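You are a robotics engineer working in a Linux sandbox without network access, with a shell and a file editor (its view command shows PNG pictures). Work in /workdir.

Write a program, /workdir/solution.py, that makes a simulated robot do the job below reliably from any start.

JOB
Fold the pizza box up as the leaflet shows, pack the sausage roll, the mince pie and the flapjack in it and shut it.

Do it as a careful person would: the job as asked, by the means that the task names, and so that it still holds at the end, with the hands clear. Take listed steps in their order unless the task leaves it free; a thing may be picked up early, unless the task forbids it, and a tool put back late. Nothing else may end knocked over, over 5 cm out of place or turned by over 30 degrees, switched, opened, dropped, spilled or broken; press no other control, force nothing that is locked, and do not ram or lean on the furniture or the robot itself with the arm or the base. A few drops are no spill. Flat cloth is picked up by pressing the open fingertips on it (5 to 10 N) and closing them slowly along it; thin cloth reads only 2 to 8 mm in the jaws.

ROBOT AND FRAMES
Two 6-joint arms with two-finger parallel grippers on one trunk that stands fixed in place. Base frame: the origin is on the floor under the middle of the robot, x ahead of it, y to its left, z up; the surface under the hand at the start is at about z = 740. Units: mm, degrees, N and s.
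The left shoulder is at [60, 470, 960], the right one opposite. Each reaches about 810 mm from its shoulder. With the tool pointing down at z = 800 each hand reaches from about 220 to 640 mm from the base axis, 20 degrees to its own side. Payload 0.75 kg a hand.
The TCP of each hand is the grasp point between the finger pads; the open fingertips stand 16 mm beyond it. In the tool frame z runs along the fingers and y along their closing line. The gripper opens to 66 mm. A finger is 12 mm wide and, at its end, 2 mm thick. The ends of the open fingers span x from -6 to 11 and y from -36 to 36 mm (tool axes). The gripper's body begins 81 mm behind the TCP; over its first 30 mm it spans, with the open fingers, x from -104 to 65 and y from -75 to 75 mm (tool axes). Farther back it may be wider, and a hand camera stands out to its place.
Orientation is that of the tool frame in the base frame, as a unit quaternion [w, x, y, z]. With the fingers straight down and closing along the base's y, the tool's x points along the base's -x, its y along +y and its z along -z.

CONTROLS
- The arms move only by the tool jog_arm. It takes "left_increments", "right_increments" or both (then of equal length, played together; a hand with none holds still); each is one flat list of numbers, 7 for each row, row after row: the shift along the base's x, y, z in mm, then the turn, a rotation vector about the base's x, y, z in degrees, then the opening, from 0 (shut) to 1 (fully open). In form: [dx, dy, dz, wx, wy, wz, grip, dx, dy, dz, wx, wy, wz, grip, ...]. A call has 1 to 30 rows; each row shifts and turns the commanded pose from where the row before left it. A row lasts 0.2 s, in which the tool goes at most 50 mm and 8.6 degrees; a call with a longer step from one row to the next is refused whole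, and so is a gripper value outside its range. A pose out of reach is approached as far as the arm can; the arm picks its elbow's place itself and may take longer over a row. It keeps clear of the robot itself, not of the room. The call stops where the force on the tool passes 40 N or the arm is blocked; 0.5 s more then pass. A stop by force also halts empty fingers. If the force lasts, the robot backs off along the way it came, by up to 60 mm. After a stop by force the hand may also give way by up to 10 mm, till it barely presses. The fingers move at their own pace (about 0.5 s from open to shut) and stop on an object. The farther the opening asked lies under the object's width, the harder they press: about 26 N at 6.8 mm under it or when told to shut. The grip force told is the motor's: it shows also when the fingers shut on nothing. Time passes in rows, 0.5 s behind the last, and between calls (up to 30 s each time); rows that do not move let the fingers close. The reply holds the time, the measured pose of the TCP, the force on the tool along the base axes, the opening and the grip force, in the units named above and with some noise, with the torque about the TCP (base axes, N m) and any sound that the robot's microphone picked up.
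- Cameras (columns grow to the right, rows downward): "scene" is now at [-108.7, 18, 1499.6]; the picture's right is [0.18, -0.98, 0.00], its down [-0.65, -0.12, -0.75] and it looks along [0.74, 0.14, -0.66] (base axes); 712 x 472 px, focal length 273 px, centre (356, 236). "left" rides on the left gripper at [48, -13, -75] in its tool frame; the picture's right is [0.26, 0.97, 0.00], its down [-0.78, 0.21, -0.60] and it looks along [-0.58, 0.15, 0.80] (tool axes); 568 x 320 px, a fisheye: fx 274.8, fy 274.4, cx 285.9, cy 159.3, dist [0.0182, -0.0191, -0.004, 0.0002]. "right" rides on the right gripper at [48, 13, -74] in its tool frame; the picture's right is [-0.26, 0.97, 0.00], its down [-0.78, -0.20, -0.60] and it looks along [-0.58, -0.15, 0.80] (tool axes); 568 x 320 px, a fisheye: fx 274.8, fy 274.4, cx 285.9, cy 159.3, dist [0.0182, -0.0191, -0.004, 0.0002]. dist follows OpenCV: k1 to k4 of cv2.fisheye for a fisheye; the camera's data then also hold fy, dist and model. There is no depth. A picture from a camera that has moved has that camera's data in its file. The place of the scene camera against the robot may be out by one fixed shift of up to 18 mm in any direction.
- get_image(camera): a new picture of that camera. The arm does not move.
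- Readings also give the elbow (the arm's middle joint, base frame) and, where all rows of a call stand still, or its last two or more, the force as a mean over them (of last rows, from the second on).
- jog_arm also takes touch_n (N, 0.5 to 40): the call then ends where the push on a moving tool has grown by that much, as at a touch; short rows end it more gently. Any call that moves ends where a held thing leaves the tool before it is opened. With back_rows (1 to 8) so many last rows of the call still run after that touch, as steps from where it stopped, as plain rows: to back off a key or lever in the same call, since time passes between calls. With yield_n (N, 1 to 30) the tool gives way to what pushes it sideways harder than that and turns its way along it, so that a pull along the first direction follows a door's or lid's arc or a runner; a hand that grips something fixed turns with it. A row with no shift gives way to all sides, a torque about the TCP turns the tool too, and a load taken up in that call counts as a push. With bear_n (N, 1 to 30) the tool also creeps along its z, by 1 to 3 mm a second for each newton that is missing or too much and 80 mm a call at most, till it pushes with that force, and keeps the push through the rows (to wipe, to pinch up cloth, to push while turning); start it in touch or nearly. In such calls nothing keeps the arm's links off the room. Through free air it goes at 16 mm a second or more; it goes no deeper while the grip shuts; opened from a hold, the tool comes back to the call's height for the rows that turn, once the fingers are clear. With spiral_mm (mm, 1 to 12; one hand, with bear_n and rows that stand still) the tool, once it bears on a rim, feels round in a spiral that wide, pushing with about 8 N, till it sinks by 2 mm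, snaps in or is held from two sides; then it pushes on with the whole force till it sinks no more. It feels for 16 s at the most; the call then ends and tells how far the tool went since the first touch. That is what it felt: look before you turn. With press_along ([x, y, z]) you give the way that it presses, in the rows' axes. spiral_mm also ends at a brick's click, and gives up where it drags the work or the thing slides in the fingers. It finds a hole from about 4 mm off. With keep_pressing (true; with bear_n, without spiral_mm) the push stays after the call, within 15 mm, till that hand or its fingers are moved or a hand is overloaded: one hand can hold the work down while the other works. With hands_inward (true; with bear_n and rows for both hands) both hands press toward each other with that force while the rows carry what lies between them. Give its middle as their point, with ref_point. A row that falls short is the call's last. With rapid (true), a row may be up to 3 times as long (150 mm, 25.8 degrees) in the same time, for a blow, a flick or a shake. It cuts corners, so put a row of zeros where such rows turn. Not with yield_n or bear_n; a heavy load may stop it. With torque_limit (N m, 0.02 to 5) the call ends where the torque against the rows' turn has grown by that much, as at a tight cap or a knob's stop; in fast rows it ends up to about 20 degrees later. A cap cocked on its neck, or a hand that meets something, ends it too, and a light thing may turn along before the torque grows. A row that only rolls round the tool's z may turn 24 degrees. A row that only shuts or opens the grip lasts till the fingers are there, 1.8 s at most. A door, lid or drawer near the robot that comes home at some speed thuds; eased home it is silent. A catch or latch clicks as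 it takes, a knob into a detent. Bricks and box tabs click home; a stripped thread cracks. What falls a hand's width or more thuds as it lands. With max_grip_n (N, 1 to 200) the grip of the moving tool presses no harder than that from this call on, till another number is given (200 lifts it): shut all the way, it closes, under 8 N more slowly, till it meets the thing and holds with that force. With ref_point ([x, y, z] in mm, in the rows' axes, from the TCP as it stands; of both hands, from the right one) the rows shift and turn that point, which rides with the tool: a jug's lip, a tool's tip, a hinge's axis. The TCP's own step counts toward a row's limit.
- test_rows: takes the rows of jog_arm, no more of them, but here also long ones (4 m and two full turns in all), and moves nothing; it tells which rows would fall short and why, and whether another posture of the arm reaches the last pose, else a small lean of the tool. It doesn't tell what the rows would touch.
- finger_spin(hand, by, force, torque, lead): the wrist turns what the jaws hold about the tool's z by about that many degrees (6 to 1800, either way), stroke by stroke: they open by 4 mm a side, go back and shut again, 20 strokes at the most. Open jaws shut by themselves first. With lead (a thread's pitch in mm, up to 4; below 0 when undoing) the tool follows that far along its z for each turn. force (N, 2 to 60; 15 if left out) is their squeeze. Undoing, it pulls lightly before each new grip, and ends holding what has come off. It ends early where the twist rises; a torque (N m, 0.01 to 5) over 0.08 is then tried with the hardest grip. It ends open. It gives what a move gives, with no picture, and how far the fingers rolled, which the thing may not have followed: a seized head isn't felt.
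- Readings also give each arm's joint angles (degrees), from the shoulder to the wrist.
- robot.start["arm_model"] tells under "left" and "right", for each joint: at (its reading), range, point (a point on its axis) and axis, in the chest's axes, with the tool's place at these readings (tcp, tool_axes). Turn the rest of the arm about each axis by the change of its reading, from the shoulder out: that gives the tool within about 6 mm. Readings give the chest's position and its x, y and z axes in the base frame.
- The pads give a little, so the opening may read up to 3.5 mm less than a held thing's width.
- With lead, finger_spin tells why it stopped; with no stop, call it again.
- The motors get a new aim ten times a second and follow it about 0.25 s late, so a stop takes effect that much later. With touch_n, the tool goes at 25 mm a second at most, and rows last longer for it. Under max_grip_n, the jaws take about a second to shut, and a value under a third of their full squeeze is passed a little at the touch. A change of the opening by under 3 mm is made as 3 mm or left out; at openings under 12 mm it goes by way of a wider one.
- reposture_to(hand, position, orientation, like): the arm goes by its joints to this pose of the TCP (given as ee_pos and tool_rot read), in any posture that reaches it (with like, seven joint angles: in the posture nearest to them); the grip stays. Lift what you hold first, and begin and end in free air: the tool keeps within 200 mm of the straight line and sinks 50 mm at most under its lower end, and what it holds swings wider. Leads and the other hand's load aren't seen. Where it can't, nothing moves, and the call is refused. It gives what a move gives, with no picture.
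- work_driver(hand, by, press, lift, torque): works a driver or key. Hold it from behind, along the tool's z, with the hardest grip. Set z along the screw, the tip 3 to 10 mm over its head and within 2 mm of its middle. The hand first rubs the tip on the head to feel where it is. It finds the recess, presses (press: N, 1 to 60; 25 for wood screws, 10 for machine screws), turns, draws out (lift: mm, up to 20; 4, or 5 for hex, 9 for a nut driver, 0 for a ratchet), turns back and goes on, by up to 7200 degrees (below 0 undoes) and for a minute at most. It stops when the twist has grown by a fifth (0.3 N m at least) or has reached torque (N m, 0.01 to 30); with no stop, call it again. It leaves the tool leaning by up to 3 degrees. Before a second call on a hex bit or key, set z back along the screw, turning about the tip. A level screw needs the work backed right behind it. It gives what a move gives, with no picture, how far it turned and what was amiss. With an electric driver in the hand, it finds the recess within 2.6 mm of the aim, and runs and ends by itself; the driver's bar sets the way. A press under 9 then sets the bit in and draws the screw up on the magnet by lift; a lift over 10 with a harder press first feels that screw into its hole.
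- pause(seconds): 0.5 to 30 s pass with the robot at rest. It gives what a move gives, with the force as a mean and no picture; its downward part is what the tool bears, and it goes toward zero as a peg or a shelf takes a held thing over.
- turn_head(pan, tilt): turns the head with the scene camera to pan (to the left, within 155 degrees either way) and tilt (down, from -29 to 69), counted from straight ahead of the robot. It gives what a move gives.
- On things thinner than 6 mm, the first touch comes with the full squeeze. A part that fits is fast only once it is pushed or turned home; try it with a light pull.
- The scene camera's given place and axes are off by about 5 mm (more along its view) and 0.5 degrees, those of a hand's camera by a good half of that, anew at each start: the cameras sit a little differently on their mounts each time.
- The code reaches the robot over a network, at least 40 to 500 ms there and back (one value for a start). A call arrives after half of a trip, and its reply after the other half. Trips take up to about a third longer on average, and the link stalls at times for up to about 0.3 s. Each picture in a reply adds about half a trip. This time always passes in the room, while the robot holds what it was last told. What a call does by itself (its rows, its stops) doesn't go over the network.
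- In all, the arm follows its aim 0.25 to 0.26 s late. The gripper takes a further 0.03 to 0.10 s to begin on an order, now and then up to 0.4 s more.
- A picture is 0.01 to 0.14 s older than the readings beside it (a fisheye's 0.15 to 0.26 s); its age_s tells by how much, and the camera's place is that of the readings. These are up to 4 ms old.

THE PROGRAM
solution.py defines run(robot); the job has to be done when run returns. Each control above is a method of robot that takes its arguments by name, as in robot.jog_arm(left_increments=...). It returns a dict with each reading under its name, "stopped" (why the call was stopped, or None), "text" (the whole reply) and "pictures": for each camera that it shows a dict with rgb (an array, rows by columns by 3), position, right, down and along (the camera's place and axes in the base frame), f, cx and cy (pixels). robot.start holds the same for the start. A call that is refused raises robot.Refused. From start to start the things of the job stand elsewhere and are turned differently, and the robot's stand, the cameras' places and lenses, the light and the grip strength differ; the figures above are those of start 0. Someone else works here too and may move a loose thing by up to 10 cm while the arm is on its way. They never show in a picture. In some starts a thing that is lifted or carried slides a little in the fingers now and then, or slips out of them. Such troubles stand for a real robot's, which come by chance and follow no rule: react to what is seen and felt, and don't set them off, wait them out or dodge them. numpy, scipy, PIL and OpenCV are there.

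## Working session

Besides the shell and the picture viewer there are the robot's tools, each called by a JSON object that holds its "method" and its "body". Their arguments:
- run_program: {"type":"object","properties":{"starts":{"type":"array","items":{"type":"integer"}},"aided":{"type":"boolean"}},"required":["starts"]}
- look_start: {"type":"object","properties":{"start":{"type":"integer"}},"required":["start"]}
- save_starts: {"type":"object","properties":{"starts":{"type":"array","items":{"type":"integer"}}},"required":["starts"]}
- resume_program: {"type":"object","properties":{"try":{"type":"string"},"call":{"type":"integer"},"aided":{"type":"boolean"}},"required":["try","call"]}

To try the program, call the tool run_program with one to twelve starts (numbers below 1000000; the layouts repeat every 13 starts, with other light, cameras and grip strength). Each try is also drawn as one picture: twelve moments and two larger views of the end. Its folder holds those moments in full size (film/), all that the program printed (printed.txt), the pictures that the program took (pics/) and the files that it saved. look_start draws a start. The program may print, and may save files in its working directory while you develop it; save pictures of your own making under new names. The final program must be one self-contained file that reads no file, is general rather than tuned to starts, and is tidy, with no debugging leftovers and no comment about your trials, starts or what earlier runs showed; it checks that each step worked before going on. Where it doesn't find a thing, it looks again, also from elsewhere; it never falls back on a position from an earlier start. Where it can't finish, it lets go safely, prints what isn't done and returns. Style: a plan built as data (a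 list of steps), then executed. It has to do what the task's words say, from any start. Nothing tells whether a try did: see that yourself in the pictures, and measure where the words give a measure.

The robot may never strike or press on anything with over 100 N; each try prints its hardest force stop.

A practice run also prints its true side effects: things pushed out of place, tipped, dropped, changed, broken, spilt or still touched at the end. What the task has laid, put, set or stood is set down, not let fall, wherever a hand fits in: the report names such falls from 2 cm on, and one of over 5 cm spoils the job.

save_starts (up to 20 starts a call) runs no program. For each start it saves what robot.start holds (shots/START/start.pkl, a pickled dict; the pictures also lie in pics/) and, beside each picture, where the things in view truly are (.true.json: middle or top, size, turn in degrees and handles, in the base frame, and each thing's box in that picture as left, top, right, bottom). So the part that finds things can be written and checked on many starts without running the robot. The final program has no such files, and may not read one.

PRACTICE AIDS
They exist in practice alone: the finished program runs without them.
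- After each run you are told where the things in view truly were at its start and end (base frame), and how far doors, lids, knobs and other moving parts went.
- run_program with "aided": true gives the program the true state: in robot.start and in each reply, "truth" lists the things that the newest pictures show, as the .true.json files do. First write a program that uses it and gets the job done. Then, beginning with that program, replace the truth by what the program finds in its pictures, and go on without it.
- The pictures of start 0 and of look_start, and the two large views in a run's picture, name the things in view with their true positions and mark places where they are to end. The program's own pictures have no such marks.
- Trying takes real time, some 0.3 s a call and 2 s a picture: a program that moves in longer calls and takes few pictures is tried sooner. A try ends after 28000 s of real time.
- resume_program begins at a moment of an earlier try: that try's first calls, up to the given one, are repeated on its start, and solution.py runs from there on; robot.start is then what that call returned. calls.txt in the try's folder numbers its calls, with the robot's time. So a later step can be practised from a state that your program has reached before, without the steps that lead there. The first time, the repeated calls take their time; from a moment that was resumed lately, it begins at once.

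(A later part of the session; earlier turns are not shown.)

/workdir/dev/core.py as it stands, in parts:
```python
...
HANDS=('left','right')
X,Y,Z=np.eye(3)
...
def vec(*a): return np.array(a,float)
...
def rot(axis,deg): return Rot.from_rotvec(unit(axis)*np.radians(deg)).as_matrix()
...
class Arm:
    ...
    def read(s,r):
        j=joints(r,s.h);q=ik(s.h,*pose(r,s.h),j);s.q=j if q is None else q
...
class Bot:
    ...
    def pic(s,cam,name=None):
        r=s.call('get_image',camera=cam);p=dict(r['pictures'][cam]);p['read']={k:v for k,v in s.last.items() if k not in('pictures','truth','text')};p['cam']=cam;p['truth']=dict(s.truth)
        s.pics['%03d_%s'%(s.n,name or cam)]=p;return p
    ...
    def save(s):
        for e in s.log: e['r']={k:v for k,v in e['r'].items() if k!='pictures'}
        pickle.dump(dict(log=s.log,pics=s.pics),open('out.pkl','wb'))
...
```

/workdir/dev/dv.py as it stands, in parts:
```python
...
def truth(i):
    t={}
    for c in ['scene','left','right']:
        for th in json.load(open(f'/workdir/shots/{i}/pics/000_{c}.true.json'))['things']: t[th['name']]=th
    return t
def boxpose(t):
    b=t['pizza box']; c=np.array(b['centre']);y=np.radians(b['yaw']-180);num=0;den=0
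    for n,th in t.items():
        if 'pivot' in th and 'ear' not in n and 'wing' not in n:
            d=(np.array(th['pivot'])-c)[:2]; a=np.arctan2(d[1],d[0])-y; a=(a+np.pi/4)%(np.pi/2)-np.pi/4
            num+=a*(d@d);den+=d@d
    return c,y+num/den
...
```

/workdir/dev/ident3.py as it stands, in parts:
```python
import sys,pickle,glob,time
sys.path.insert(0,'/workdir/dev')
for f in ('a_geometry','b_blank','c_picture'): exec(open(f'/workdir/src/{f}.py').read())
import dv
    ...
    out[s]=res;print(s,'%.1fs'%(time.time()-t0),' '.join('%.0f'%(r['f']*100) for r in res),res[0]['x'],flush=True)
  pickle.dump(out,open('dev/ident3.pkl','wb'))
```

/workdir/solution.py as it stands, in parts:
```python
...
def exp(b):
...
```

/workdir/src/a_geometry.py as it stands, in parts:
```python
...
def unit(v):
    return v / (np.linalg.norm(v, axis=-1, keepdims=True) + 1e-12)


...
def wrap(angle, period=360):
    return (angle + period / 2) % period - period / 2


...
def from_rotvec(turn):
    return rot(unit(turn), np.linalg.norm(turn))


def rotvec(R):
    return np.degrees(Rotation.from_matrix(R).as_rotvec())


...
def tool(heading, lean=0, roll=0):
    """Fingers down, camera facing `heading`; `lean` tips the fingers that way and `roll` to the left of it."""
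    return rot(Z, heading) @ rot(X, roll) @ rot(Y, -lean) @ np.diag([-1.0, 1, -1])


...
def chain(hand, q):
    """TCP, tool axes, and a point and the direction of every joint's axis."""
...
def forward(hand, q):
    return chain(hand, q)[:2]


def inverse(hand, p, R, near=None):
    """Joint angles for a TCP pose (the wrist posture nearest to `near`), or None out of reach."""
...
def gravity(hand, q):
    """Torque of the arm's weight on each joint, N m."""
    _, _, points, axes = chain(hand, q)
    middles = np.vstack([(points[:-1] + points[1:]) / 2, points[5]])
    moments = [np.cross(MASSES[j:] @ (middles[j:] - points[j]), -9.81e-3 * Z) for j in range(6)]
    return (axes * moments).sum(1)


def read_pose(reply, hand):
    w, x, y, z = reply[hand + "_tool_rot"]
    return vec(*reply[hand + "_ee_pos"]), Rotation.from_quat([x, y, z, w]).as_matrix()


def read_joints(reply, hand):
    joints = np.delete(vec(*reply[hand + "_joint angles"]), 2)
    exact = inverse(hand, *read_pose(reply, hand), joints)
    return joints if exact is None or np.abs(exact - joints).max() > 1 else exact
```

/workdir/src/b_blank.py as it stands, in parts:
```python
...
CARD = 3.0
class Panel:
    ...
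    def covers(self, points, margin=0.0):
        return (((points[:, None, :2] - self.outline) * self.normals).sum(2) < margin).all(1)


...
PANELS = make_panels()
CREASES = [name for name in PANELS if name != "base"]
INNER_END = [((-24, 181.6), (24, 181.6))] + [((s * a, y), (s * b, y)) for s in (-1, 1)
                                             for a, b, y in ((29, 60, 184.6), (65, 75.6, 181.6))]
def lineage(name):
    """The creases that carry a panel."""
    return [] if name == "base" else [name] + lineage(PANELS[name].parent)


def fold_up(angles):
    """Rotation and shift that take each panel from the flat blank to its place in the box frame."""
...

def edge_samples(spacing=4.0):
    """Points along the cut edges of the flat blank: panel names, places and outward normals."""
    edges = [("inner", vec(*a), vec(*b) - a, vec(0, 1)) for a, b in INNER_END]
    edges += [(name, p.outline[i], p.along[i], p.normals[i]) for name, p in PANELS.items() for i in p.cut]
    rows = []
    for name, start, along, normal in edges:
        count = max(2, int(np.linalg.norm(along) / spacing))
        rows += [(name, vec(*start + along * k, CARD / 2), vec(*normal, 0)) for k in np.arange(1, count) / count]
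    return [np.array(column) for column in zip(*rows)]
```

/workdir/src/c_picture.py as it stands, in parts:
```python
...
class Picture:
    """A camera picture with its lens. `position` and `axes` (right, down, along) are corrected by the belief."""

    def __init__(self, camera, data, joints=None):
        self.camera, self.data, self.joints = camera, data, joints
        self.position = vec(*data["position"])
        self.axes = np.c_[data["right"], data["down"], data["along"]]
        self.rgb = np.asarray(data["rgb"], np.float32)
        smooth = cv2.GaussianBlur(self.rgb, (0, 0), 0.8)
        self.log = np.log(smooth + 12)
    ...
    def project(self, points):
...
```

```bash
cd /workdir; cat > dev/ident4.py <<'E'
import sys,pickle
sys.path.insert(0,'/workdir/dev')
for f in ('a_geometry','b_blank','c_picture'): exec(open(f'/workdir/src/{f}.py').read())
from scipy.optimize import least_squares
np.set_printoptions(precision=2,suppress=True,linewidth=170)
D=pickle.load(open('dev/ident3.pkl','rb'))
def prep(r,prevq):
    h=r['h'];d=r['data'];pic=Picture(h,dict(d,rgb=np.zeros((8,8,3),np.uint8)));pic.position=r['pos'];pic.axes=r['axes']
    o=r['obs'];P=r['P'][o['idx']];a=pic.project(P);n=o['n']
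    g=np.stack([((pic.project(P+e*.01)-a)*n).sum(1)*100 for e in np.eye(3)],1)
    J=-np.c_[g,np.radians(np.cross(P-pic.position,g))];H=J.T@J/len(J)*25/.4**2
    q=read_joints(d['read'],h);p,R=read_pose(d['read'],h)
    w,V=np.linalg.eigh(H)
    return dict(q=q,cp=R.T@(vec(*d['position'])-p),cR=R.T@np.c_[d['right'],d['down'],d['along']],pos=r['pos'],axes=r['axes'],H=H,f=r['f'],n=len(J),g=gravity(h,q),dr=np.sign(np.round(q-prevq,0)),F=vec(*d['read'][h+'_force']))
A={}
for s,res in D.items():
    for h in HANDS:
        prev=np.zeros(6);L=[]
        for r in res:
            if r['h']!=h: continue
            e=prep(r,prev) if len(r['obs']['idx'])>10 else None
            prev=read_joints(r['data']['read'],h)
            if e and e['f']>.68 and e['n']>60 : e['k']=len([x for x in res[:[id(y) for y in res].index(id(r))] if x['h']==h]);L.append(e)
        A[s,h]=L
print({k:len(v) for k,v in A.items()})
pickle.dump(A,open('dev/ident4.pkl','wb'))
print(A[0,'left'][0]['cp'],A[1,'left'][0]['cp'],A[0,'left'][3]['cp'])
for e in A[0,'right']: print(e['k'],e['q'].round(),e['g'],np.sqrt(np.diag(np.linalg.inv(e['H']))))
E
python dev/ident4.py
```

```text
{(0, 'left'): 12, (0, 'right'): 8, (1, 'left'): 13, (1, 'right'): 11, (2, 'left'): 10, (2, 'right'): 10, (3, 'left'): 14, (3, 'right'): 15, (4, 'left'): 7, (4, 'right'): 10, (5, 'left'): 13, (5, 'right'): 8, (6, 'left'): 9, (6, 'right'): 1, (7, 'left'): 14, (7, 'right'): 11, (8, 'left'): 13, (8, 'right'): 11, (9, 'left'): 14, (9, 'right'): 10, (10, 'left'): 12, (10, 'right'): 10, (11, 'left'): 11, (11, 'right'): 10}
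[ 48.11 -12.86 -74.77] [ 48.07 -12.72 -75.05] [ 47.99 -12.69 -74.73]
0 [56. 14. 93. -9. 69. 59.] [0.   5.85 3.38 0.1  0.05 0.  ] [0.98 1.1  0.54 0.12 0.16 0.09]
1 [ 44.  -5. 134.  -6.  38.  18.] [0.   3.51 2.85 0.03 0.16 0.  ] [0.48 0.65 0.58 0.11 0.13 0.08]
5 [58. 32. 82. -0. 67. 58.] [ 0.    7.11  3.17  0.   -0.01  0.  ] [0.5  0.57 0.42 0.08 0.14 0.05]
6 [ 49.  26.  99. -11.  44. -35.] [0.   6.44 3.01 0.08 0.13 0.  ] [2.83 0.83 0.86 0.2  0.63 0.08]
9 [58. 32. 82. -0. 67. 58.] [ 0.    7.1   3.17  0.   -0.01  0.  ] [0.36 0.56 0.47 0.09 0.1  0.05]
10 [  7.   2. 132.  45.  42. -23.] [ 0.    3.99  2.64 -0.24 -0.06  0.  ] [1.55 0.53 1.47 0.09 0.41 0.1 ]
13 [ 44.  -5. 134.  -6.  37.  18.] [0.   3.49 2.85 0.03 0.16 0.  ] [0.47 0.64 0.57 0.11 0.13 0.08]
14 [56. 15. 92. -9. 69. 59.] [0.   5.87 3.38 0.1  0.05 0.  ] [0.99 1.1  0.55 0.12 0.16 0.09]
```

```bash
cd /workdir; cat > dev/ident5.py <<'E'
import sys,pickle
sys.path.insert(0,'/workdir/dev')
for f in ('a_geometry','b_blank','c_picture'): exec(open(f'/workdir/src/{f}.py').read())
from scipy.optimize import least_squares
np.set_printoptions(precision=2,suppress=True,linewidth=190)
A=pickle.load(open('dev/ident4.pkl','rb'))
def jac(h,e):
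    p,R,P,Ax=chain(h,e['q']);c=p+R@e['cp']
    return np.vstack([np.radians(np.cross(Ax,c-P).T),Ax.T]),R,c
def fit(h,L,feats,sig,play=.15):
    rows=[];ys=[];raw=[]
    z=np.zeros(len(sig))
    for it in range(3):
        rows=[];ys=[]
        for e in L:
            M=np.hstack([np.eye(6)]+[np.diag(f(e)) for f in feats]);dq=M@z[9:]
            e2=dict(e,q=e['q']+dq,cp=e['cp']+z[:3]);J,R,c=jac(h,e2);C=R@from_rotvec(z[3:6])@e['cR'];c=c+z[6:9]
            y=np.r_[e['pos']-c,rotvec(e['axes']@C.T)]
            G=np.hstack([np.kron(np.eye(2),R),np.eye(6)[:,:3],J@M]);S=np.linalg.inv(e['H'])+J@J.T*play**2;W=np.linalg.inv(np.linalg.cholesky(S))
            w=1/np.sqrt(1+((W@y)**2).sum()/30) if it else 1
            rows.append(W@G*w);ys.append(W@y*w)
        G=np.vstack(rows)*sig;y=np.concatenate(ys);u=z/sig
        H=G.T@G+np.eye(len(sig));du=np.linalg.solve(H,G.T@y-u);z=z+du*sig
    r=y-G@du
    return z,(r@r),len(r),np.sqrt(np.diag(np.linalg.inv(H)))*sig,-(r@r+((u+du)**2).sum()+np.linalg.slogdet(H)[1])/2
base=np.r_[[3]*3,[.4]*3,[.5,.5,.3],[3]*6]
G=lambda e:e['g'];Dr=lambda e:e['dr'];SG=lambda e:np.tanh(e['g']/.1)
if __name__=='__main__':
  for name,feats,s in (('off',[],[]),('g',[G],[0.01,.2,.3,2,2,.01]),('dr',[Dr],[.4]*6),('sg',[SG],[.4]*6),('g+dr',[G,Dr],[0.01,.2,.3,2,2,.01]+[.4]*6),('g+dr+sg',[G,Dr,SG],[0.01,.2,.3,2,2,.01]+[.4]*12)):
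    Z_=[];c=0;n=0;ev=0
    for (st,h),L in A.items():
        if len(L)<7: continue
        z,chi,k,sd,e=fit(h,L,feats,np.r_[base,s]);Z_.append(z);c+=chi;n+=k;ev+=e
    Z_=np.array(Z_);print(name,'chi/n %.2f ev %.0f'%(c/n,ev));print('  mean',np.delete(Z_.mean(0),[6,7,8]));print('  std ',np.delete(Z_.std(0),[6,7,8]));print('  sd  ',np.delete(sd,[6,7,8]))
E
python dev/ident5.py
```

```text
off chi/n 0.33 ev -1049
  mean [ 0.39  0.22  0.11 -0.06 -0.02 -0.01 -0.07  0.04 -0.05  0.04  0.23 -0.23]
  std  [2.77 1.91 3.42 0.17 0.16 0.05 0.91 0.57 0.7  2.11 2.   2.23]
  sd   [0.66 0.64 0.8  0.1  0.09 0.39 0.1  0.17 0.18 0.12 0.14 0.42]
g chi/n 0.29 ev -1110
  mean [ 0.44  0.21  0.21 -0.05 -0.03 -0.01 -0.08  0.08 -0.1   0.03  0.23 -0.23  0.   -0.01  0.01  0.07  0.3   0.  ]
  std  [2.77 1.9  3.24 0.18 0.15 0.05 0.92 0.76 0.6  2.13 1.98 2.23 0.   0.06 0.1  0.44 0.55 0.  ]
  sd   [0.67 0.66 0.94 0.11 0.1  0.39 0.1  0.34 0.65 0.13 0.17 0.42 0.01 0.04 0.22 0.56 0.87 0.01]
dr chi/n 0.30 ev -1263
  mean [ 0.38  0.26  0.15 -0.08 -0.01 -0.01 -0.09  0.03 -0.04  0.03  0.24 -0.24  0.   -0.01 -0.01 -0.    0.    0.01]
  std  [2.65 1.9  3.27 0.17 0.15 0.05 0.92 0.6  0.75 2.1  2.   2.22 0.04 0.05 0.05 0.03 0.06 0.07]
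  sd   [0.74 0.68 0.95 0.14 0.1  0.39 0.11 0.2  0.2  0.15 0.15 0.42 0.07 0.06 0.08 0.06 0.11 0.09]
sg chi/n 0.32 ev -1096
  mean [ 0.43  0.18  0.18 -0.05 -0.03 -0.01 -0.08  0.04 -0.07  0.03  0.23 -0.23  0.    0.   -0.    0.01  0.05  0.  ]
  std  [2.76 1.92 3.37 0.18 0.17 0.05 0.91 0.56 0.69 2.12 2.   2.23 0.   0.01 0.01 0.07 0.08 0.  ]
  sd   [0.67 0.65 0.84 0.1  0.09 0.39 0.1  0.43 0.44 0.12 0.15 0.42 0.4  0.4  0.4  0.1  0.13 0.4 ]
g+dr chi/n 0.27 ev -1314
  mean [ 0.4   0.22  0.21 -0.07 -0.02 -0.01 -0.09  0.11 -0.01  0.02  0.23 -0.24  0.   -0.01 -0.01  0.04  0.41  0.    0.    0.01 -0.02 -0.    0.02  0.01]
  std  [2.63 1.89 3.09 0.17 0.15 0.05 0.92 0.74 0.65 2.12 1.99 2.23 0.   0.06 0.08 0.47 0.61 0.   0.04 0.03 0.05 0.03 0.06 0.08]
  sd   [0.76 0.69 1.09 0.14 0.1  0.39 0.11 0.43 0.73 0.16 0.18 0.42 0.01 0.06 0.24 0.75 0.94 0.01 0.07 0.09 0.08 0.08 0.12 0.1 ]
g+dr+sg chi/n 0.27 ev -1338
  mean [ 0.39  0.21  0.19 -0.07 -0.02 -0.01 -0.09  0.12 -0.    0.03  0.22 -0.24  0.   -0.02 -0.02  0.07  0.31  0.    0.    0.01 -0.02  0.    0.02  0.01  0.    0.   -0.   -0.    0.02  0.  ]
  std  [2.64 1.89 3.07 0.17 0.15 0.05 0.92 0.72 0.64 2.12 1.99 2.23 0.   0.06 0.08 0.57 0.47 0.   0.04 0.03 0.06 0.03 0.06 0.08 0.   0.01 0.01 0.07 0.07 0.  ]
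  sd   [0.77 0.69 1.09 0.14 0.1  0.39 0.11 0.58 0.82 0.16 0.18 0.42 0.01 0.06 0.24 1.39 1.64 0.01 0.07 0.09 0.08 0.09 0.12 0.1  0.4  0.4  0.4  0.27 0.24 0.4 ]
```

```bash
cd /workdir; python - <<'E'
import pickle,glob
for r in sorted(glob.glob('runs/0[1-5]*_start4')):
    try: o=pickle.load(open(r+'/out.pkl','rb'))
    except Exception as e: continue
    if o['pics'] and '056' not in r: print(r[5:8],' '.join(o['pics']))
E
ls runs/043_start4 runs/043_start4/pics | head -30
```

```text
011 011_right 013_right 015_right 017_right
012 010_right 012_right 014_right 016_right
013 010_right 013_right 015_right 017_right
014 005_right 009_right 011_right 013_right 015_right 017_right
015 008_right 011_right
016 007_right 009_right
017 009_right 018_right 022_right
018 007_right 009_right 011_right 015_right
019 008_right
020 011_right 023_right
021 010_right 012_right
022 012_right 016_right 025_right
023 014_right 021_right 028_right 032_right 035_right
024 016_right 023_right
025 023_right 028_right
026 031_scene
027 063_scene
028 036_scene
032 029_right 032_right 035_left 036_right
033 009_right 012_left 013_right
034 016_right 019_left 020_right
035 027_left
037 010_scene
038 021_scene 030_scene 035_scene
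039 023_scene
040 026_scene
041 035_scene
044 020_scene 032_scene
046 051_left 065_scene
047 037_saus90 039_saus0 048_flap90 050_flap0 059_minc90 061_minc0 069_left 081_scene 087_scene
048 014_scene 020_scene
049 013_scene 021_scene 030_scene
050 013_scene 016_scene 020_scene 028_scene
051 014_scene 018_scene 023_scene 024_left
052 014_scene 018_scene 023_scene 024_left
053 014_scene 018_scene 027_scene 028_left
054 012_right 014_right 016_right 030_scene 034_scene
055 016_right 030_scene 034_scene
runs/043_start4:
calls.txt
film
film.png
out.pkl
pics
printed.txt
solution.py

runs/043_start4/pics:
119_right.json
119_right.png
153_right.json
153_right.png
```

```bash
cd /workdir; python - <<'E'
import pickle,numpy as np
from PIL import Image
L=[('025','028_right'),('032','035_left'),('034','020_right'),('035','027_left'),('046','051_left'),('047','069_left')]
ims=[pickle.load(open(f'runs/{r}_start4/out.pkl','rb'))['pics'][k]['rgb'][::-1,::-1] for r,k in L]
Image.fromarray(np.vstack([np.hstack(ims[i:i+2]) for i in (0,2,4)])).save('pics/m.png')
E
```

```text
(no output)
```

View /workdir/pics/m.png

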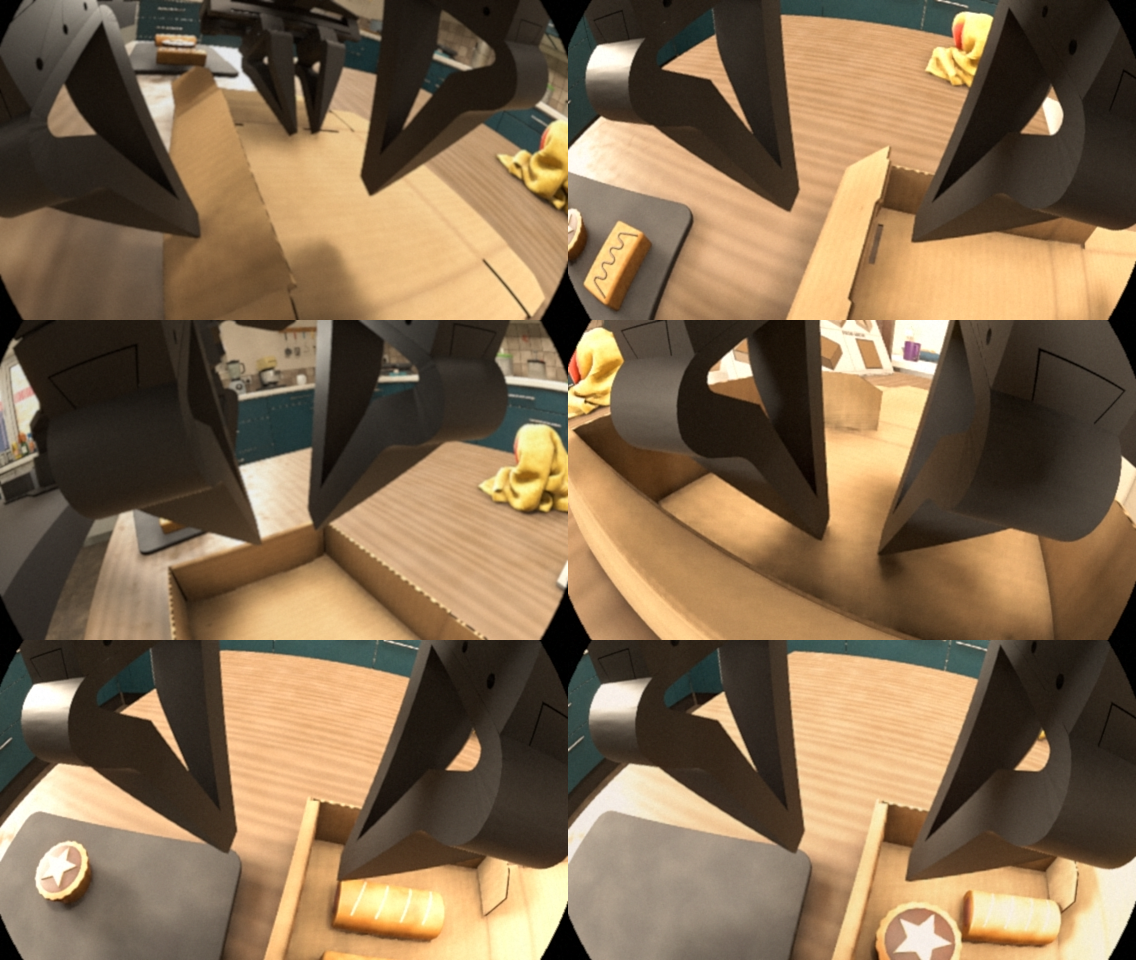

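```bash
cd /workdir; python - <<'E'
import pickle,numpy as np
from PIL import Image
ims=[]
for s,ks in ((6,(16,18,23)),(4,(1,3,7)),(0,(18,19,23))):
    p=list(pickle.load(open(f'runs/056_start{s}/out.pkl','rb'))['pics'].values())
    ims+=[p[k]['rgb'][::-1,::-1] for k in ks]
m=Image.fromarray(np.vstack([np.hstack(ims[i:i+3]) for i in (0,3,6)]));m.resize((1278,720),Image.LANCZOS).save('pics/m.png')
E
```

```text
(no output)
```

View /workdir/pics/m.png

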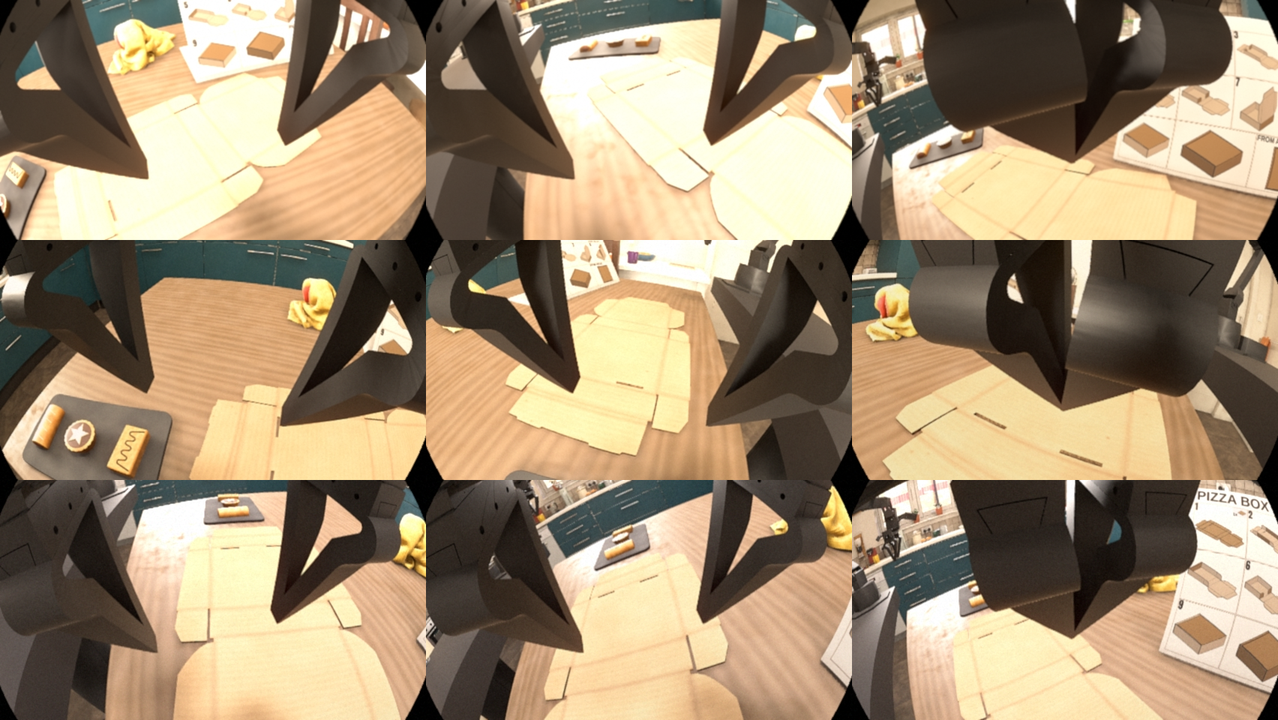

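```bash
cd /workdir; python - <<'E'
s=open('src/b_blank.py').read()
i=s.index('def edge_samples')
s=s[:i]+'''def edge_samples(spacing=5.0):
    """Points along the cuts and creases of the flat blank, on either face: panel, place, outward normal, face, crease."""
    edges = [("inner", vec(*a), vec(*b) - a, vec(0, 1), False) for a, b in INNER_END]
    for name in CREASES:
        panel = PANELS[name]
        edges += [(name, panel.outline[i], panel.along[i], panel.normals[i], i == 0) for i in (0, *panel.cut)]
    rows = []
    for name, start, along, normal, crease in edges:
        count = max(2, int(np.linalg.norm(along) / spacing))
        rows += [(CREASES.index(name), vec(*start + along * k, CARD * (face > 0)), vec(*normal, 0), face, crease)
                 for k in np.arange(1, count) / count for face in (1, -1)]
    return [np.array(column) for column in zip(*rows)]


SAMPLES = edge_samples()
CARRIES = np.array([[crease in lineage(name) for crease in CREASES] for name in CREASES])


def visible_edges(angles, eye):
    """The edge points of the folded blank that are seen from `eye`: panel, place and direction (box frame)."""
    places = fold_up(angles)
    panel, flat, outward, face, crease = SAMPLES
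    R, t = (np.array([places[name][k] for name in CREASES])[panel] for k in (0, 1))
    bend = np.array([angles[name] for name in CREASES])[panel]
    mitre = crease * face * CARD / 2 * np.tan(np.radians(np.clip(bend, 0, 110) / 2))
    points = np.einsum("nij,nj->ni", R, flat - mitre[:, None] * outward) + t
    outward, normal = np.einsum("nij,nj->ni", R, outward), R[:, :, 2] * face[:, None]
    parent = np.array([places[PANELS[name].parent][0][:, 2] for name in CREASES])[panel] * face[:, None]
    ray = unit(eye - points)
    faces_eye = [(ray * n).sum(1) > 0.1 for n in (normal, np.where(crease[:, None], parent, outward))]
    seen = (faces_eye[0] | faces_eye[1]) & (~crease | (bend > 25))
    for name, (turn, shift) in places.items():
        start, way = (points - shift) @ turn, ray @ turn
        depth = (CARD / 2 - start[:, 2]) / (way[:, 2] + 1e-9)
        seen &= (depth < 0.5) | ~PANELS[name].covers(start + depth[:, None] * way, 1.0) | (panel == index_of(name))
    return panel[seen], points[seen], np.cross(outward, normal)[seen]
'''
s=s.replace(" | (panel == index_of(name))"," | (NAMES[panel] == name)").replace('SAMPLES = edge_samples()','SAMPLES = edge_samples()\nNAMES = np.array(CREASES)')
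open('src/b_blank.py','w').write(s)
E
cat > src/c_picture.py <<'E'
# ---------------------------------------------------------------- pictures

CONTRAST = np.float32([[0.3, 0.5, 0.2], [0, 1.2, -1.2], [1.2, -1.2, 0]])


class Picture:
    """A camera picture with its lens. `position` and `axes` (right, down, along) are set by the belief."""

    def __init__(self, camera, data, reply):
        self.camera, self.data = camera, data
        self.joints = read_joints(reply, camera) if camera in HANDS else np.zeros(0)
        p, R = read_pose(reply, camera) if camera in HANDS else (ZERO, np.eye(3))
        self.position, self.axes = vec(*data["position"]), np.c_[data["right"], data["down"], data["along"]]
        self.mount = R.T @ (self.position - p), R.T @ self.axes
        self.rgb = cv2.GaussianBlur(np.asarray(data["rgb"], np.float32), (0, 0), 0.8)
        self.colour = np.log(self.rgb + 12) @ CONTRAST.T
        red, _, blue = self.rgb.transpose(2, 0, 1)
        warm = ((red - blue > 0.2 * red + 6) & (red > 50)) | (red > 200)
        other = cv2.morphologyEx(np.uint8(~warm), cv2.MORPH_OPEN, np.ones((5, 5), np.uint8))
        self.clear = 1 - cv2.dilate(other, np.ones((7, 7), np.uint8)).astype(np.float32)

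    def project(self, points):
        x, y, z = np.moveaxis((points - self.position) @ self.axes, -1, 0)
        d = self.data
        if "dist" in d:
            radius = np.hypot(x, y) + 1e-9
            angle = np.arctan2(radius, z)
            scale = angle * np.polyval([*d["dist"][::-1], 1], np.minimum(angle, 1.3) ** 2) / radius
        else:
            scale = 1 / np.maximum(z, 1)
        return np.stack([d["cx"] + d["f"] * x * scale, d["cy"] + d.get("fy", d["f"]) * y * scale], -1)

    @staticmethod
    def sample(image, pixels):
        pixels = pixels.astype(np.float32)
        return cv2.remap(image, pixels[..., 0], pixels[..., 1], cv2.INTER_LINEAR)

    def edges(self, pixels, normals, reach, keep=6):
        """Offsets and strengths (0 to 1) of the steps in colour along each normal."""
        steps = np.arange(-reach - 2, reach + 2.1, 0.5)
        line = pixels[:, None] + steps[:, None] * normals[:, None]
        across = 1.5 * normals[:, None, ::-1] * (1, -1)
        colour = sum(self.sample(self.colour, line + k * across) for k in (-1, 0, 1)) / 3
        contrast = np.linalg.norm(colour[:, :-4] - colour[:, 4:], axis=2)
        left, middle, right = contrast[:, :-2], contrast[:, 1:-1], contrast[:, 2:]
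        peak = (middle > left) & (middle >= right) & (self.sample(self.clear, line)[:, 3:-3] > 0.99)
        strength = np.clip((peak * middle - 0.03) / 0.1, 0, 1)
        offsets = steps[3:-3] + 0.25 * np.clip((left - right) / (left - 2 * middle + right - 1e-9), -1, 1)
        best = np.argsort(-strength * np.exp(-(offsets / reach) ** 2), 1)[:, :keep]
        return np.take_along_axis(offsets, best, 1), np.take_along_axis(strength, best, 1)

    def edge_field(self, blur):
        """For each pixel, how strongly and which way (as a doubled angle) edges run near it."""
        gx, gy = (cv2.Sobel(self.colour, cv2.CV_32F, dx, 1 - dx) / 4 for dx in (1, 0))
        power = (gx ** 2 + gy ** 2).sum(2)
        field = np.dstack([(gx ** 2 - gy ** 2).sum(2), 2 * (gx * gy).sum(2)])
        return cv2.GaussianBlur(field * (self.clear / (power + 0.08 ** 2))[..., None], (0, 0), blur)


def match_edges(A, offsets, strength, weight, start, spread, tries):
    """Find z (unit normal prior) that moves the samples by A z onto edges, searching `spread` around `start`.

    Returns z, the information gained on it and how well each sample then lies on an edge.
    """
    basis = np.linalg.svd(A, full_matrices=False)[2][:16].T
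    B, first = A @ basis, basis.T @ start
    z = first + spread * np.random.default_rng(0).normal(size=(tries, len(first))) * (np.arange(tries) > 0)[:, None]
    doubt = spread * np.linalg.norm(A, axis=1)
    for share in np.geomspace(0.4, 0.01, 12):
        width = np.hypot(share * doubt, 0.9)
        miss = offsets - ((z - first) @ B.T)[..., None]
        pull = strength * np.exp(-0.5 * np.minimum((miss / width[:, None]) ** 2, 50))
        total = pull.sum(2)
        hits = total / (total + 0.15)
        trust = weight * hits / (0.3 + 0.15 * width) ** 2
        step = (pull * miss).sum(2) / (total + 1e-9)
        H = (B.T * trust[:, None]) @ B + np.eye(len(first))
        z = z + np.linalg.solve(H, ((trust * step) @ B - z)[..., None])[..., 0]
    best = np.argmax(4 * hits @ weight - (z ** 2).sum(1) / 2)
    return start + basis @ (z[best] - first), (A.T * trust[best]) @ A, hits[best]
E
cat > src/d_belief.py <<'E'
# ---------------------------------------------------------------- what is known

ARM_ERRORS = [3, 3, 3.5, 0.2, 0.2, 0.2, 0.9, 0.8, 0.8, 2.3, 2.3, 2.3]
DOUBTS = {"box": [10, 10, 3], **{name: [0.5] for name in CREASES},
          "scene": [10, 10, 12, 0.5, 0.5, 0.5], "left": ARM_ERRORS, "right": ARM_ERRORS}
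OWNER = np.array([name for name, doubts in DOUBTS.items() for _ in doubts])
SLOT = {name: np.flatnonzero(OWNER == name) for name in DOUBTS}
BENDS = np.flatnonzero(np.isin(OWNER, CREASES))


@dataclass
class Fit:
    state: np.ndarray
    covariance: np.ndarray
    panels: np.ndarray
    hits: np.ndarray
    score: float


class Belief:
    """Mean and covariance of the box's place (x, y, turn), its creases, each camera's mount and each joint's zero."""

    def __init__(self):
        self.state = np.zeros(len(OWNER))
        self.covariance = np.diag(np.concatenate(list(DOUBTS.values())) ** 2)

    def __getitem__(self, name):
        values = self.state[SLOT[name]]
        return values[0] if name in CREASES else values

    def doubt(self, name):
        return np.sqrt(self.covariance.diagonal()[SLOT[name]].max())

    def expect(self, name, value, doubt):
        slot = SLOT[name]
        self.state[slot] = value
        self.covariance[slot] = self.covariance[:, slot] = 0
        self.covariance[slot, slot] = np.square(doubt)

    def box_frame(self, state=None):
        x, y, turn = (self.state if state is None else state)[SLOT["box"]]
        return vec(x, y, TABLE), rot(Z, turn)

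    def aim(self, picture, state=None):
        """Put a picture's camera where it truly was; returns its mount's axes and its joints' points and axes."""
        error = (self.state if state is None else state)[SLOT[picture.camera]]
        p, R, points, axes = ZERO, np.eye(3), np.zeros((0, 3)), np.zeros((0, 3))
        if picture.camera in HANDS:
            p, R, points, axes = chain(picture.camera, picture.joints + error[6:])
        picture.position = p + R @ (picture.mount[0] + error[:3])
        picture.axes = R @ from_rotvec(error[3:6]) @ picture.mount[1]
        return R, points, axes

    def predict(self, picture, state):
        """Where the model's edges lie in a picture: panels, pixels, normals, and how the state moves them along these."""
        mount, joint_points, joint_axes = self.aim(picture, state)
        origin, R = self.box_frame(state)
        angles = dict(zip(CREASES, state[BENDS]))
        panels, points, along = visible_edges(angles, R.T @ (picture.position - origin))
        points, along = origin + points @ R.T, along @ R.T
        pixels = picture.project(points)
        normals = unit(picture.project(points + 0.1 * along) - pixels)[:, ::-1] * (1, -1)
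        slope = np.stack([((picture.project(points + 0.01 * e) - pixels) * normals).sum(1) * 100 for e in (X, Y, Z)], 1)

        def turning(pivots, axes):
            return np.radians(np.cross(points, slope) @ axes.T - slope @ np.cross(axes, pivots).T)

        places = fold_up(angles)
        pivots = np.array([places[name][0] @ PANELS[name].pivot + places[name][1] for name in CREASES])
        axes = np.array([places[name][0] @ PANELS[name].axis for name in CREASES])
        J = np.zeros((len(points), len(state)))
        J[:, SLOT["box"]] = np.c_[slope[:, :2], turning(origin, Z[None])]
        J[:, BENDS] = turning(origin + pivots @ R.T, axes @ R.T) * CARRIES[panels]
        J[:, SLOT[picture.camera]] = -np.c_[slope @ mount, turning(picture.position, mount.T),
                                            turning(joint_points, joint_axes)]
        return panels, pixels, normals, J

    def fit(self, pictures, state):
        """Slide the model from `state` onto the edges of the pictures, from coarse to fine."""
        L = np.linalg.cholesky(self.covariance)
        z = np.linalg.solve(L, state - self.mean)
        for spread, tries in ((1, 24), (0.25, 8), (0.05, 1), (0, 1)):
            parts = []
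            for picture in pictures:
                panels, pixels, normals, J = self.predict(picture, self.mean + L @ z)
                use = picture.sample(picture.clear, pixels[:, None])[:, 0] > 0.99
                if use.any():
                    A = J[use] @ L
                    reach = min(60, 3 + 2.5 * spread * np.linalg.norm(A, axis=1).max())
                    parts.append((panels[use], A, *picture.edges(pixels[use], normals[use], reach)))
            if not parts:
                return Fit(state, self.covariance, np.zeros(0, int), np.zeros(0), -np.inf)
            panels, A, offsets, strength = map(np.concatenate, zip(*parts))
            z, information, hits = match_edges(A, offsets, strength, np.full(len(A), 0.12), z, spread, tries)
        covariance = L @ np.linalg.inv(information + np.eye(len(z))) @ L.T
        return Fit(self.mean + L @ z, covariance, panels, hits, 0.5 * (hits - 0.3).sum() - z @ z / 2)

    def search(self, picture, count=4):
        """States with the box, as it is now folded, at the likeliest places on the table."""
        self.aim(picture)
        field, angles, found = picture.edge_field(2.0), dict(zip(CREASES, self.state[BENDS])), []
        spots = np.mgrid[260:600:7, -330:200:7, TABLE:TABLE + 1].reshape(3, -1).T
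        middle = spots.mean(0)
        for turn in range(-180, 180, 4):
            R = rot(Z, turn)
            _, points, along = visible_edges(angles, R.T @ (picture.position - middle))
            pick = np.linspace(0, len(points) - 1, 90).astype(int)
            points, along = points[pick] @ R.T, along[pick] @ R.T
            dx, dy = unit(picture.project(middle + points + along) - picture.project(middle + points)).T
            seen = picture.sample(field, picture.project(spots[:, None] + points))
            score = (seen * np.c_[dy ** 2 - dx ** 2, -2 * dx * dy]).sum((1, 2))
            found.append((score.max(), *spots[score.argmax(), :2], turn))
        return [vec(*place) for _, *place in sorted(found, reverse=True)[:count]]
E
sed -i 's/self\.mean/self.state/g' src/d_belief.py
cat > dev/lib.py <<'E'
import sys,pickle,glob,time
sys.path.insert(0,'/workdir/dev')
for _f in sorted(glob.glob('/workdir/src/[a-y]_*.py')): exec(compile(open(_f).read(),_f,'exec'))
import dv
np.set_printoptions(precision=2,suppress=True,linewidth=190)
def overlay(b,pic,state=None,scale=1):
    state=b.state if state is None else state
    panels,px,n,J=b.predict(pic,state);im=np.ascontiguousarray(pic.data['rgb']).copy()
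    im=cv2.resize(im,None,fx=scale,fy=scale,interpolation=cv2.INTER_CUBIC)
    use=pic.sample(pic.clear,px[:,None])[:,0]>.99
    if use.any():
        off,st=pic.edges(px[use],n[use],3);h=(st*np.exp(-.5*(off/.9)**2)).sum(1)>.15
        for p,g in zip(px[use],h):
            x,y=np.round((p+.5)*scale-.5).astype(int);im[y:y+1,x:x+1]=(0,160,0) if g else (0,0,255)
            if scale>1: im[y:y+2,x:x+2]=(0,160,0) if g else (0,0,255)
    if pic.camera=='scene':
        u,v=(pic.project(b.box_frame(state)[0]+[0,-50,30])*scale).astype(int);H,W=320*scale//2,568*scale//2
        im=cv2.resize(np.pad(im,((H,H),(W,W),(0,0)))[v+H//2:v+H//2+H,u+W//2:u+W//2+W],(568*scale,320*scale),interpolation=cv2.INTER_NEAREST)
        return im
    return im[::-1,::-1]
def show(ims,cols=2,s=1):
    from PIL import Image
    ims=list(ims)
    while len(ims)%cols: ims.append(0*ims[0])
    m=Image.fromarray(np.vstack([np.hstack(ims[i:i+cols]) for i in range(0,len(ims),cols)]));m.resize((int(m.width*s),int(m.height*s)),Image.LANCZOS).save('/workdir/pics/m.png')
E
cat > dev/t1.py <<'E'
exec(open('dev/lib.py').read())
print({n:fold_up({k:(90 if k==n else 0) for k in CREASES})[n][0][:,2].round() @ vec(*PANELS[n].normals[0],0) for n in CREASES})
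for s in range(13):
    st=pickle.load(open(f'shots/{s}/start.pkl','rb'));c,y=dv.boxpose(dv.truth(s))
    b=Belief();pic=Picture('scene',st['pictures']['scene'],st);t=time.time();g=b.search(pic);t1=time.time();res=[]
    for p in g:
        b.expect('box',p,[10,10,3]);f=b.fit([pic],b.state);res.append(f)
    f=max(res,key=lambda f:f.score)
    print(s,'%.1f %.1f'%(t1-t,time.time()-t1),f.state[:3]-[c[0],c[1],wrap(np.degrees(y))],[round(r.score) for r in res],'%.2f'%f.hits.mean(),len(f.hits),g[0])
E
python dev/t1.py
```

```text
{'front': np.float64(0.9999999999999939), 'top': np.float64(0.9999999999999937), 'inner': np.float64(0.9999999999999937), 'back': np.float64(0.9999999999999939), 'lid': np.float64(0.9999999999999936), 'flap': np.float64(0.9999999999999931), 'near side': np.float64(0.999999999999994), 'near front ear': np.float64(0.9999999999999749), 'near back ear': np.float64(0.9999999999999751), 'near wing': np.float64(0.9999999999999934), 'far side': np.float64(0.999999999999994), 'far front ear': np.float64(0.9999999999999749), 'far back ear': np.float64(0.9999999999999751), 'far wing': np.float64(0.9999999999999934)}
0 1.3 0.2 [ 4.81 -3.75  0.08] [116, 115, 115, 65] 0.83 441 [442. -57. -12.]
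1 1.3 0.2 [ 3.58 -1.38  0.51] [111, 110, 109, 58] 0.81 435 [ 428. -113.   -8.]
2 1.3 0.2 [17.93 -0.51 -0.15] [122, 122, 13, 64] 0.83 469 [ 456. -113.   20.]
3 1.1 0.2 [-0.44 -4.84  0.26] [114, 113, 36, 41] 0.83 434 [442. -15.  -4.]
4 1.3 0.2 [ 3.72  4.71 -0.12] [117, 116, 77, 115] 0.86 420 [400. -57.   0.]
5 1.1 0.2 [5.58 9.44 0.48] [115, 115, 59, 62] 0.85 420 [449.  62.   8.]
6 1.1 0.2 [ 6.85 -9.29 -0.09] [119, 119, 41, 70] 0.85 441 [470. -57.  12.]
7 1.1 0.2 [12.51  4.42  0.43] [118, 117, 117, 68] 0.84 441 [484. -71.   8.]
8 1.3 0.2 [  7.35 -10.14   0.07] [99, 43, 32, 25] 0.86 360 [365. -15.   8.]
9 1.3 0.2 [ 5.99 -0.18  0.1 ] [100, 43, 99, 41] 0.85 363 [421. -22.  -8.]
10 1.2 0.2 [10.97  0.83  0.14] [93, 93, 50, 62] 0.87 333 [449. -57.   4.]
11 1.3 0.2 [6.49 4.42 0.06] [123, 76, 122, 122] 0.86 441 [400. -43.   8.]
12 1.3 0.2 [0.64 2.93 0.58] [98, 72, 97, 72] 0.86 356 [ 414. -197.  -52.]
```

```bash
cd /workdir; cat > dev/t2.py <<'E'
exec(open('dev/lib.py').read())
def calib(s,ks,verbose=False):
    P=list(pickle.load(open(f'runs/056_start{s}/out.pkl','rb'))['pics'].values());c,y=dv.boxpose(dv.truth(s));tr=vec(c[0],c[1],wrap(np.degrees(y)))
    b=Belief();b.expect('box',tr+[6,-4,1],[20,20,3]);H=[]
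    for n in CREASES: b.expect(n,0,.1)
    for k in ks:
        pic=Picture(P[k]['cam'],P[k],P[k]['read']);f=b.fit([pic],b.state);b.state,b.covariance=f.state,f.covariance;H.append(f.hits.mean()*100)
    return b,tr,H
def tips(b,tr):
    out=[]
    for h,tip,R in (('left',(400,20,750),tool(-90,25)),('left',(400,20,750),tool(0,10)),('right',(300,-100,750),tool(90,15)),('right',(400,-200,900),tool(0,10,30))):
        q=inverse(h,vec(*tip)-16*R[:,2],R);p,R=forward(h,q+b[h][6:]);o,B=b.box_frame();out.append(B.T@(p+16*R[:,2]-o))
    return np.array(out)
if __name__=='__main__':
  for s in range(12):
    t=time.time();b,tr,H=calib(s,[0]+list(range(1,31)))
    b2,_,H2=calib(s,[0,1,16,2,17,3,18,4,19,5,20,8,23]);d=tips(b2,tr)-tips(b,tr)
    print(s,'%.0fs'%(time.time()-t),b['box']-tr,b2['box']-tr,'min hit %.0f mean %.0f'%(min(H),np.mean(H)),'tip diff',np.abs(d).max(0),'sd z',b2.covariance.diagonal()[SLOT['left']][:3]**.5)
E
python dev/t2.py
```

```text
0 2s [-7.38  0.79  0.03] [-7.6   0.94  0.05] min hit 59 mean 77 tip diff [0.23 0.36 1.08] sd z [0.25 0.28 0.51]
1 2s [-6.28 -3.61 -0.42] [-6.17 -3.54 -0.44] min hit 59 mean 76 tip diff [0.2  0.3  0.63] sd z [0.28 0.33 0.54]
2 2s [-5.91 -0.02 -0.18] [-5.95 -0.04 -0.22] min hit 50 mean 73 tip diff [0.33 0.17 0.83] sd z [0.3  0.32 0.41]
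3 2s [0.03 1.65 0.35] [-0.26  1.77  0.31] min hit 68 mean 78 tip diff [0.21 0.42 1.19] sd z [0.26 0.28 0.5 ]
4 2s [-8.29  1.29 -0.23] [-8.74  1.57 -0.37] min hit 59 mean 74 tip diff [0.6  0.62 0.94] sd z [0.25 0.3  0.41]
5 2s [ 6.68 -0.64  0.14] [ 6.79 -0.8   0.01] min hit 61 mean 72 tip diff [0.3  0.49 0.86] sd z [0.31 0.38 0.53]
6 2s [2.56 2.34 0.36] [2.04 1.92 0.27] min hit 39 mean 66 tip diff [0.41 0.37 1.76] sd z [0.26 0.29 0.43]
7 2s [ 2.18 -3.55 -0.49] [ 1.8  -3.08 -0.64] min hit 55 mean 75 tip diff [0.53 0.7  0.47] sd z [0.25 0.29 0.46]
8 2s [-4.94 -0.55 -0.41] [-5.29 -0.53 -0.41] min hit 64 mean 80 tip diff [0.12 0.37 0.13] sd z [0.31 0.35 0.41]
9 2s [11.31  3.4   0.51] [11.91  3.38  0.33] min hit 63 mean 77 tip diff [0.4  0.62 1.08] sd z [0.26 0.3  0.48]
10 2s [ 7.1  -0.26 -0.22] [ 7.39 -0.21 -0.35] min hit 63 mean 77 tip diff [0.46 0.24 0.96] sd z [0.25 0.29 0.45]
11 2s [ 2.51  1.35 -0.14] [ 2.49  1.53 -0.21] min hit 61 mean 75 tip diff [0.21 0.36 0.8 ] sd z [0.25 0.3  0.38]
```

```bash
cd /workdir; cat > dev/t3.py <<'E'
exec(open('dev/lib.py').read())
from t2 import tips
def calib(s,ks,fix):
    P=list(pickle.load(open(f'runs/056_start{s}/out.pkl','rb'))['pics'].values());c,y=dv.boxpose(dv.truth(s));tr=vec(c[0],c[1],wrap(np.degrees(y)))
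    b=Belief();b.expect('box',tr,[.3,.3,.1] if fix else [20,20,3]);S=0
    for n in CREASES: b.expect(n,0,.1)
    for k in ks:
        pic=Picture(P[k]['cam'],P[k],P[k]['read']);f=b.fit([pic],b.state);b.state,b.covariance=f.state,f.covariance;S+=f.score
    return b,tr,S
for s in (0,4,5,9):
    ks=[0]+[k+j for k in range(1,16) for j in (0,15)]
    b,tr,S=calib(s,ks,0);b2,_,S2=calib(s,ks,1)
    print(s,b['box']-tr,b2['box']-tr,S,S2,np.sqrt(b.covariance.diagonal()[:3]));print('  ',b['left'],b['right']);print('  ',b2['left'],b2['right']);print('  ',(tips(b,tr)-tips(b2,tr)).ravel())
E
python dev/t3.py
```

```text
0 [-7.37  0.84  0.04] [-4.34  0.46  0.05] 1845.4177053147594 1728.07816348856 [0.21 0.18 0.03]
   [ 0.87  0.63 -0.9   0.07  0.04  0.02  1.19  0.24  0.12 -3.21  1.6  -4.46] [ 4.56  3.87 -6.69 -0.08 -0.    0.01  0.32 -0.04  0.19 -1.13  2.35 -0.93]
   [ 0.31  0.83 -0.78  0.12  0.06  0.03  0.96  0.51 -0.25 -3.22  1.68 -4.58] [ 4.2   3.69 -6.32 -0.08  0.06 -0.02  0.04  0.16 -0.21 -1.19  2.52 -1.14]
   [ 0.55 -0.63  0.65  0.78 -0.75  0.71  0.42 -0.6   0.02  0.3   0.35 -0.62]
4 [-8.4   1.36 -0.24] [-4.19  0.4  -0.23] 1611.7678703828742 1484.9707168229043 [0.23 0.18 0.03]
   [-5.03  3.3   1.96 -0.17  0.26 -0.1   1.46  0.19  0.11 -3.63  1.53  2.11] [ 0.36  0.74 -1.72 -0.06 -0.21  0.02 -1.39 -0.35  0.84  2.85  1.85 -0.1 ]
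   [-5.16  3.42  2.63 -0.11  0.26 -0.06  1.13  0.57 -0.54 -3.65  1.73  1.92] [ 0.19  0.23 -1.72 -0.11 -0.2   0.01 -1.8   0.04  0.21  2.76  2.14 -0.42]
   [ 0.28 -1.1   0.5   0.52 -1.49  0.55  0.38 -1.18  0.59  0.38  0.03 -0.43]
5 [ 6.7  -0.5   0.13] [2.94 0.02 0.21] 1875.8972012582174 1807.0782773948386 [0.27 0.22 0.04]
   [ 1.7   0.54  1.85  0.01  0.18  0.02 -0.18 -0.32  0.52  1.01 -2.46 -3.06] [ 3.49 -1.23 -0.71 -0.    0.08  0.05  0.95  0.51 -0.58 -2.86 -0.56 -0.06]
   [ 1.95 -0.04  2.1  -0.13  0.17  0.04  0.12 -0.75  1.13  1.05 -2.66 -2.74] [ 3.65 -1.54 -1.34 -0.03  0.01  0.01  1.31  0.33 -0.15 -2.83 -0.73  0.24]
   [-0.15  0.84 -1.05 -0.18  1.18 -1.11 -0.03  0.46  0.23 -0.26 -0.56  0.92]
9 [11.3   3.46  0.45] [4.03 0.93 0.  ] 1674.5773959689266 1456.2256718765857 [0.23 0.2  0.03]
   [-1.73  2.27  3.41  0.31 -0.1  -0.04 -0.97  0.17 -0.3   1.15 -1.49 -0.13] [-4.53 -3.09  2.42 -0.03 -0.07 -0.02 -0.47  0.17 -0.12  1.85 -3.22 -1.73]
   [-2.31  1.97  2.54  0.22  0.02  0.04 -0.23 -0.04  0.07  1.2  -1.55  0.34] [-2.87 -0.97  1.85  0.22 -0.22  0.01 -0.01 -0.5   0.97  1.96 -3.47 -0.93]
   [-0.34  1.02 -0.19 -0.47  1.08 -0.21 -1.89  0.12 -0.8  -1.73 -2.88  1.07]
```

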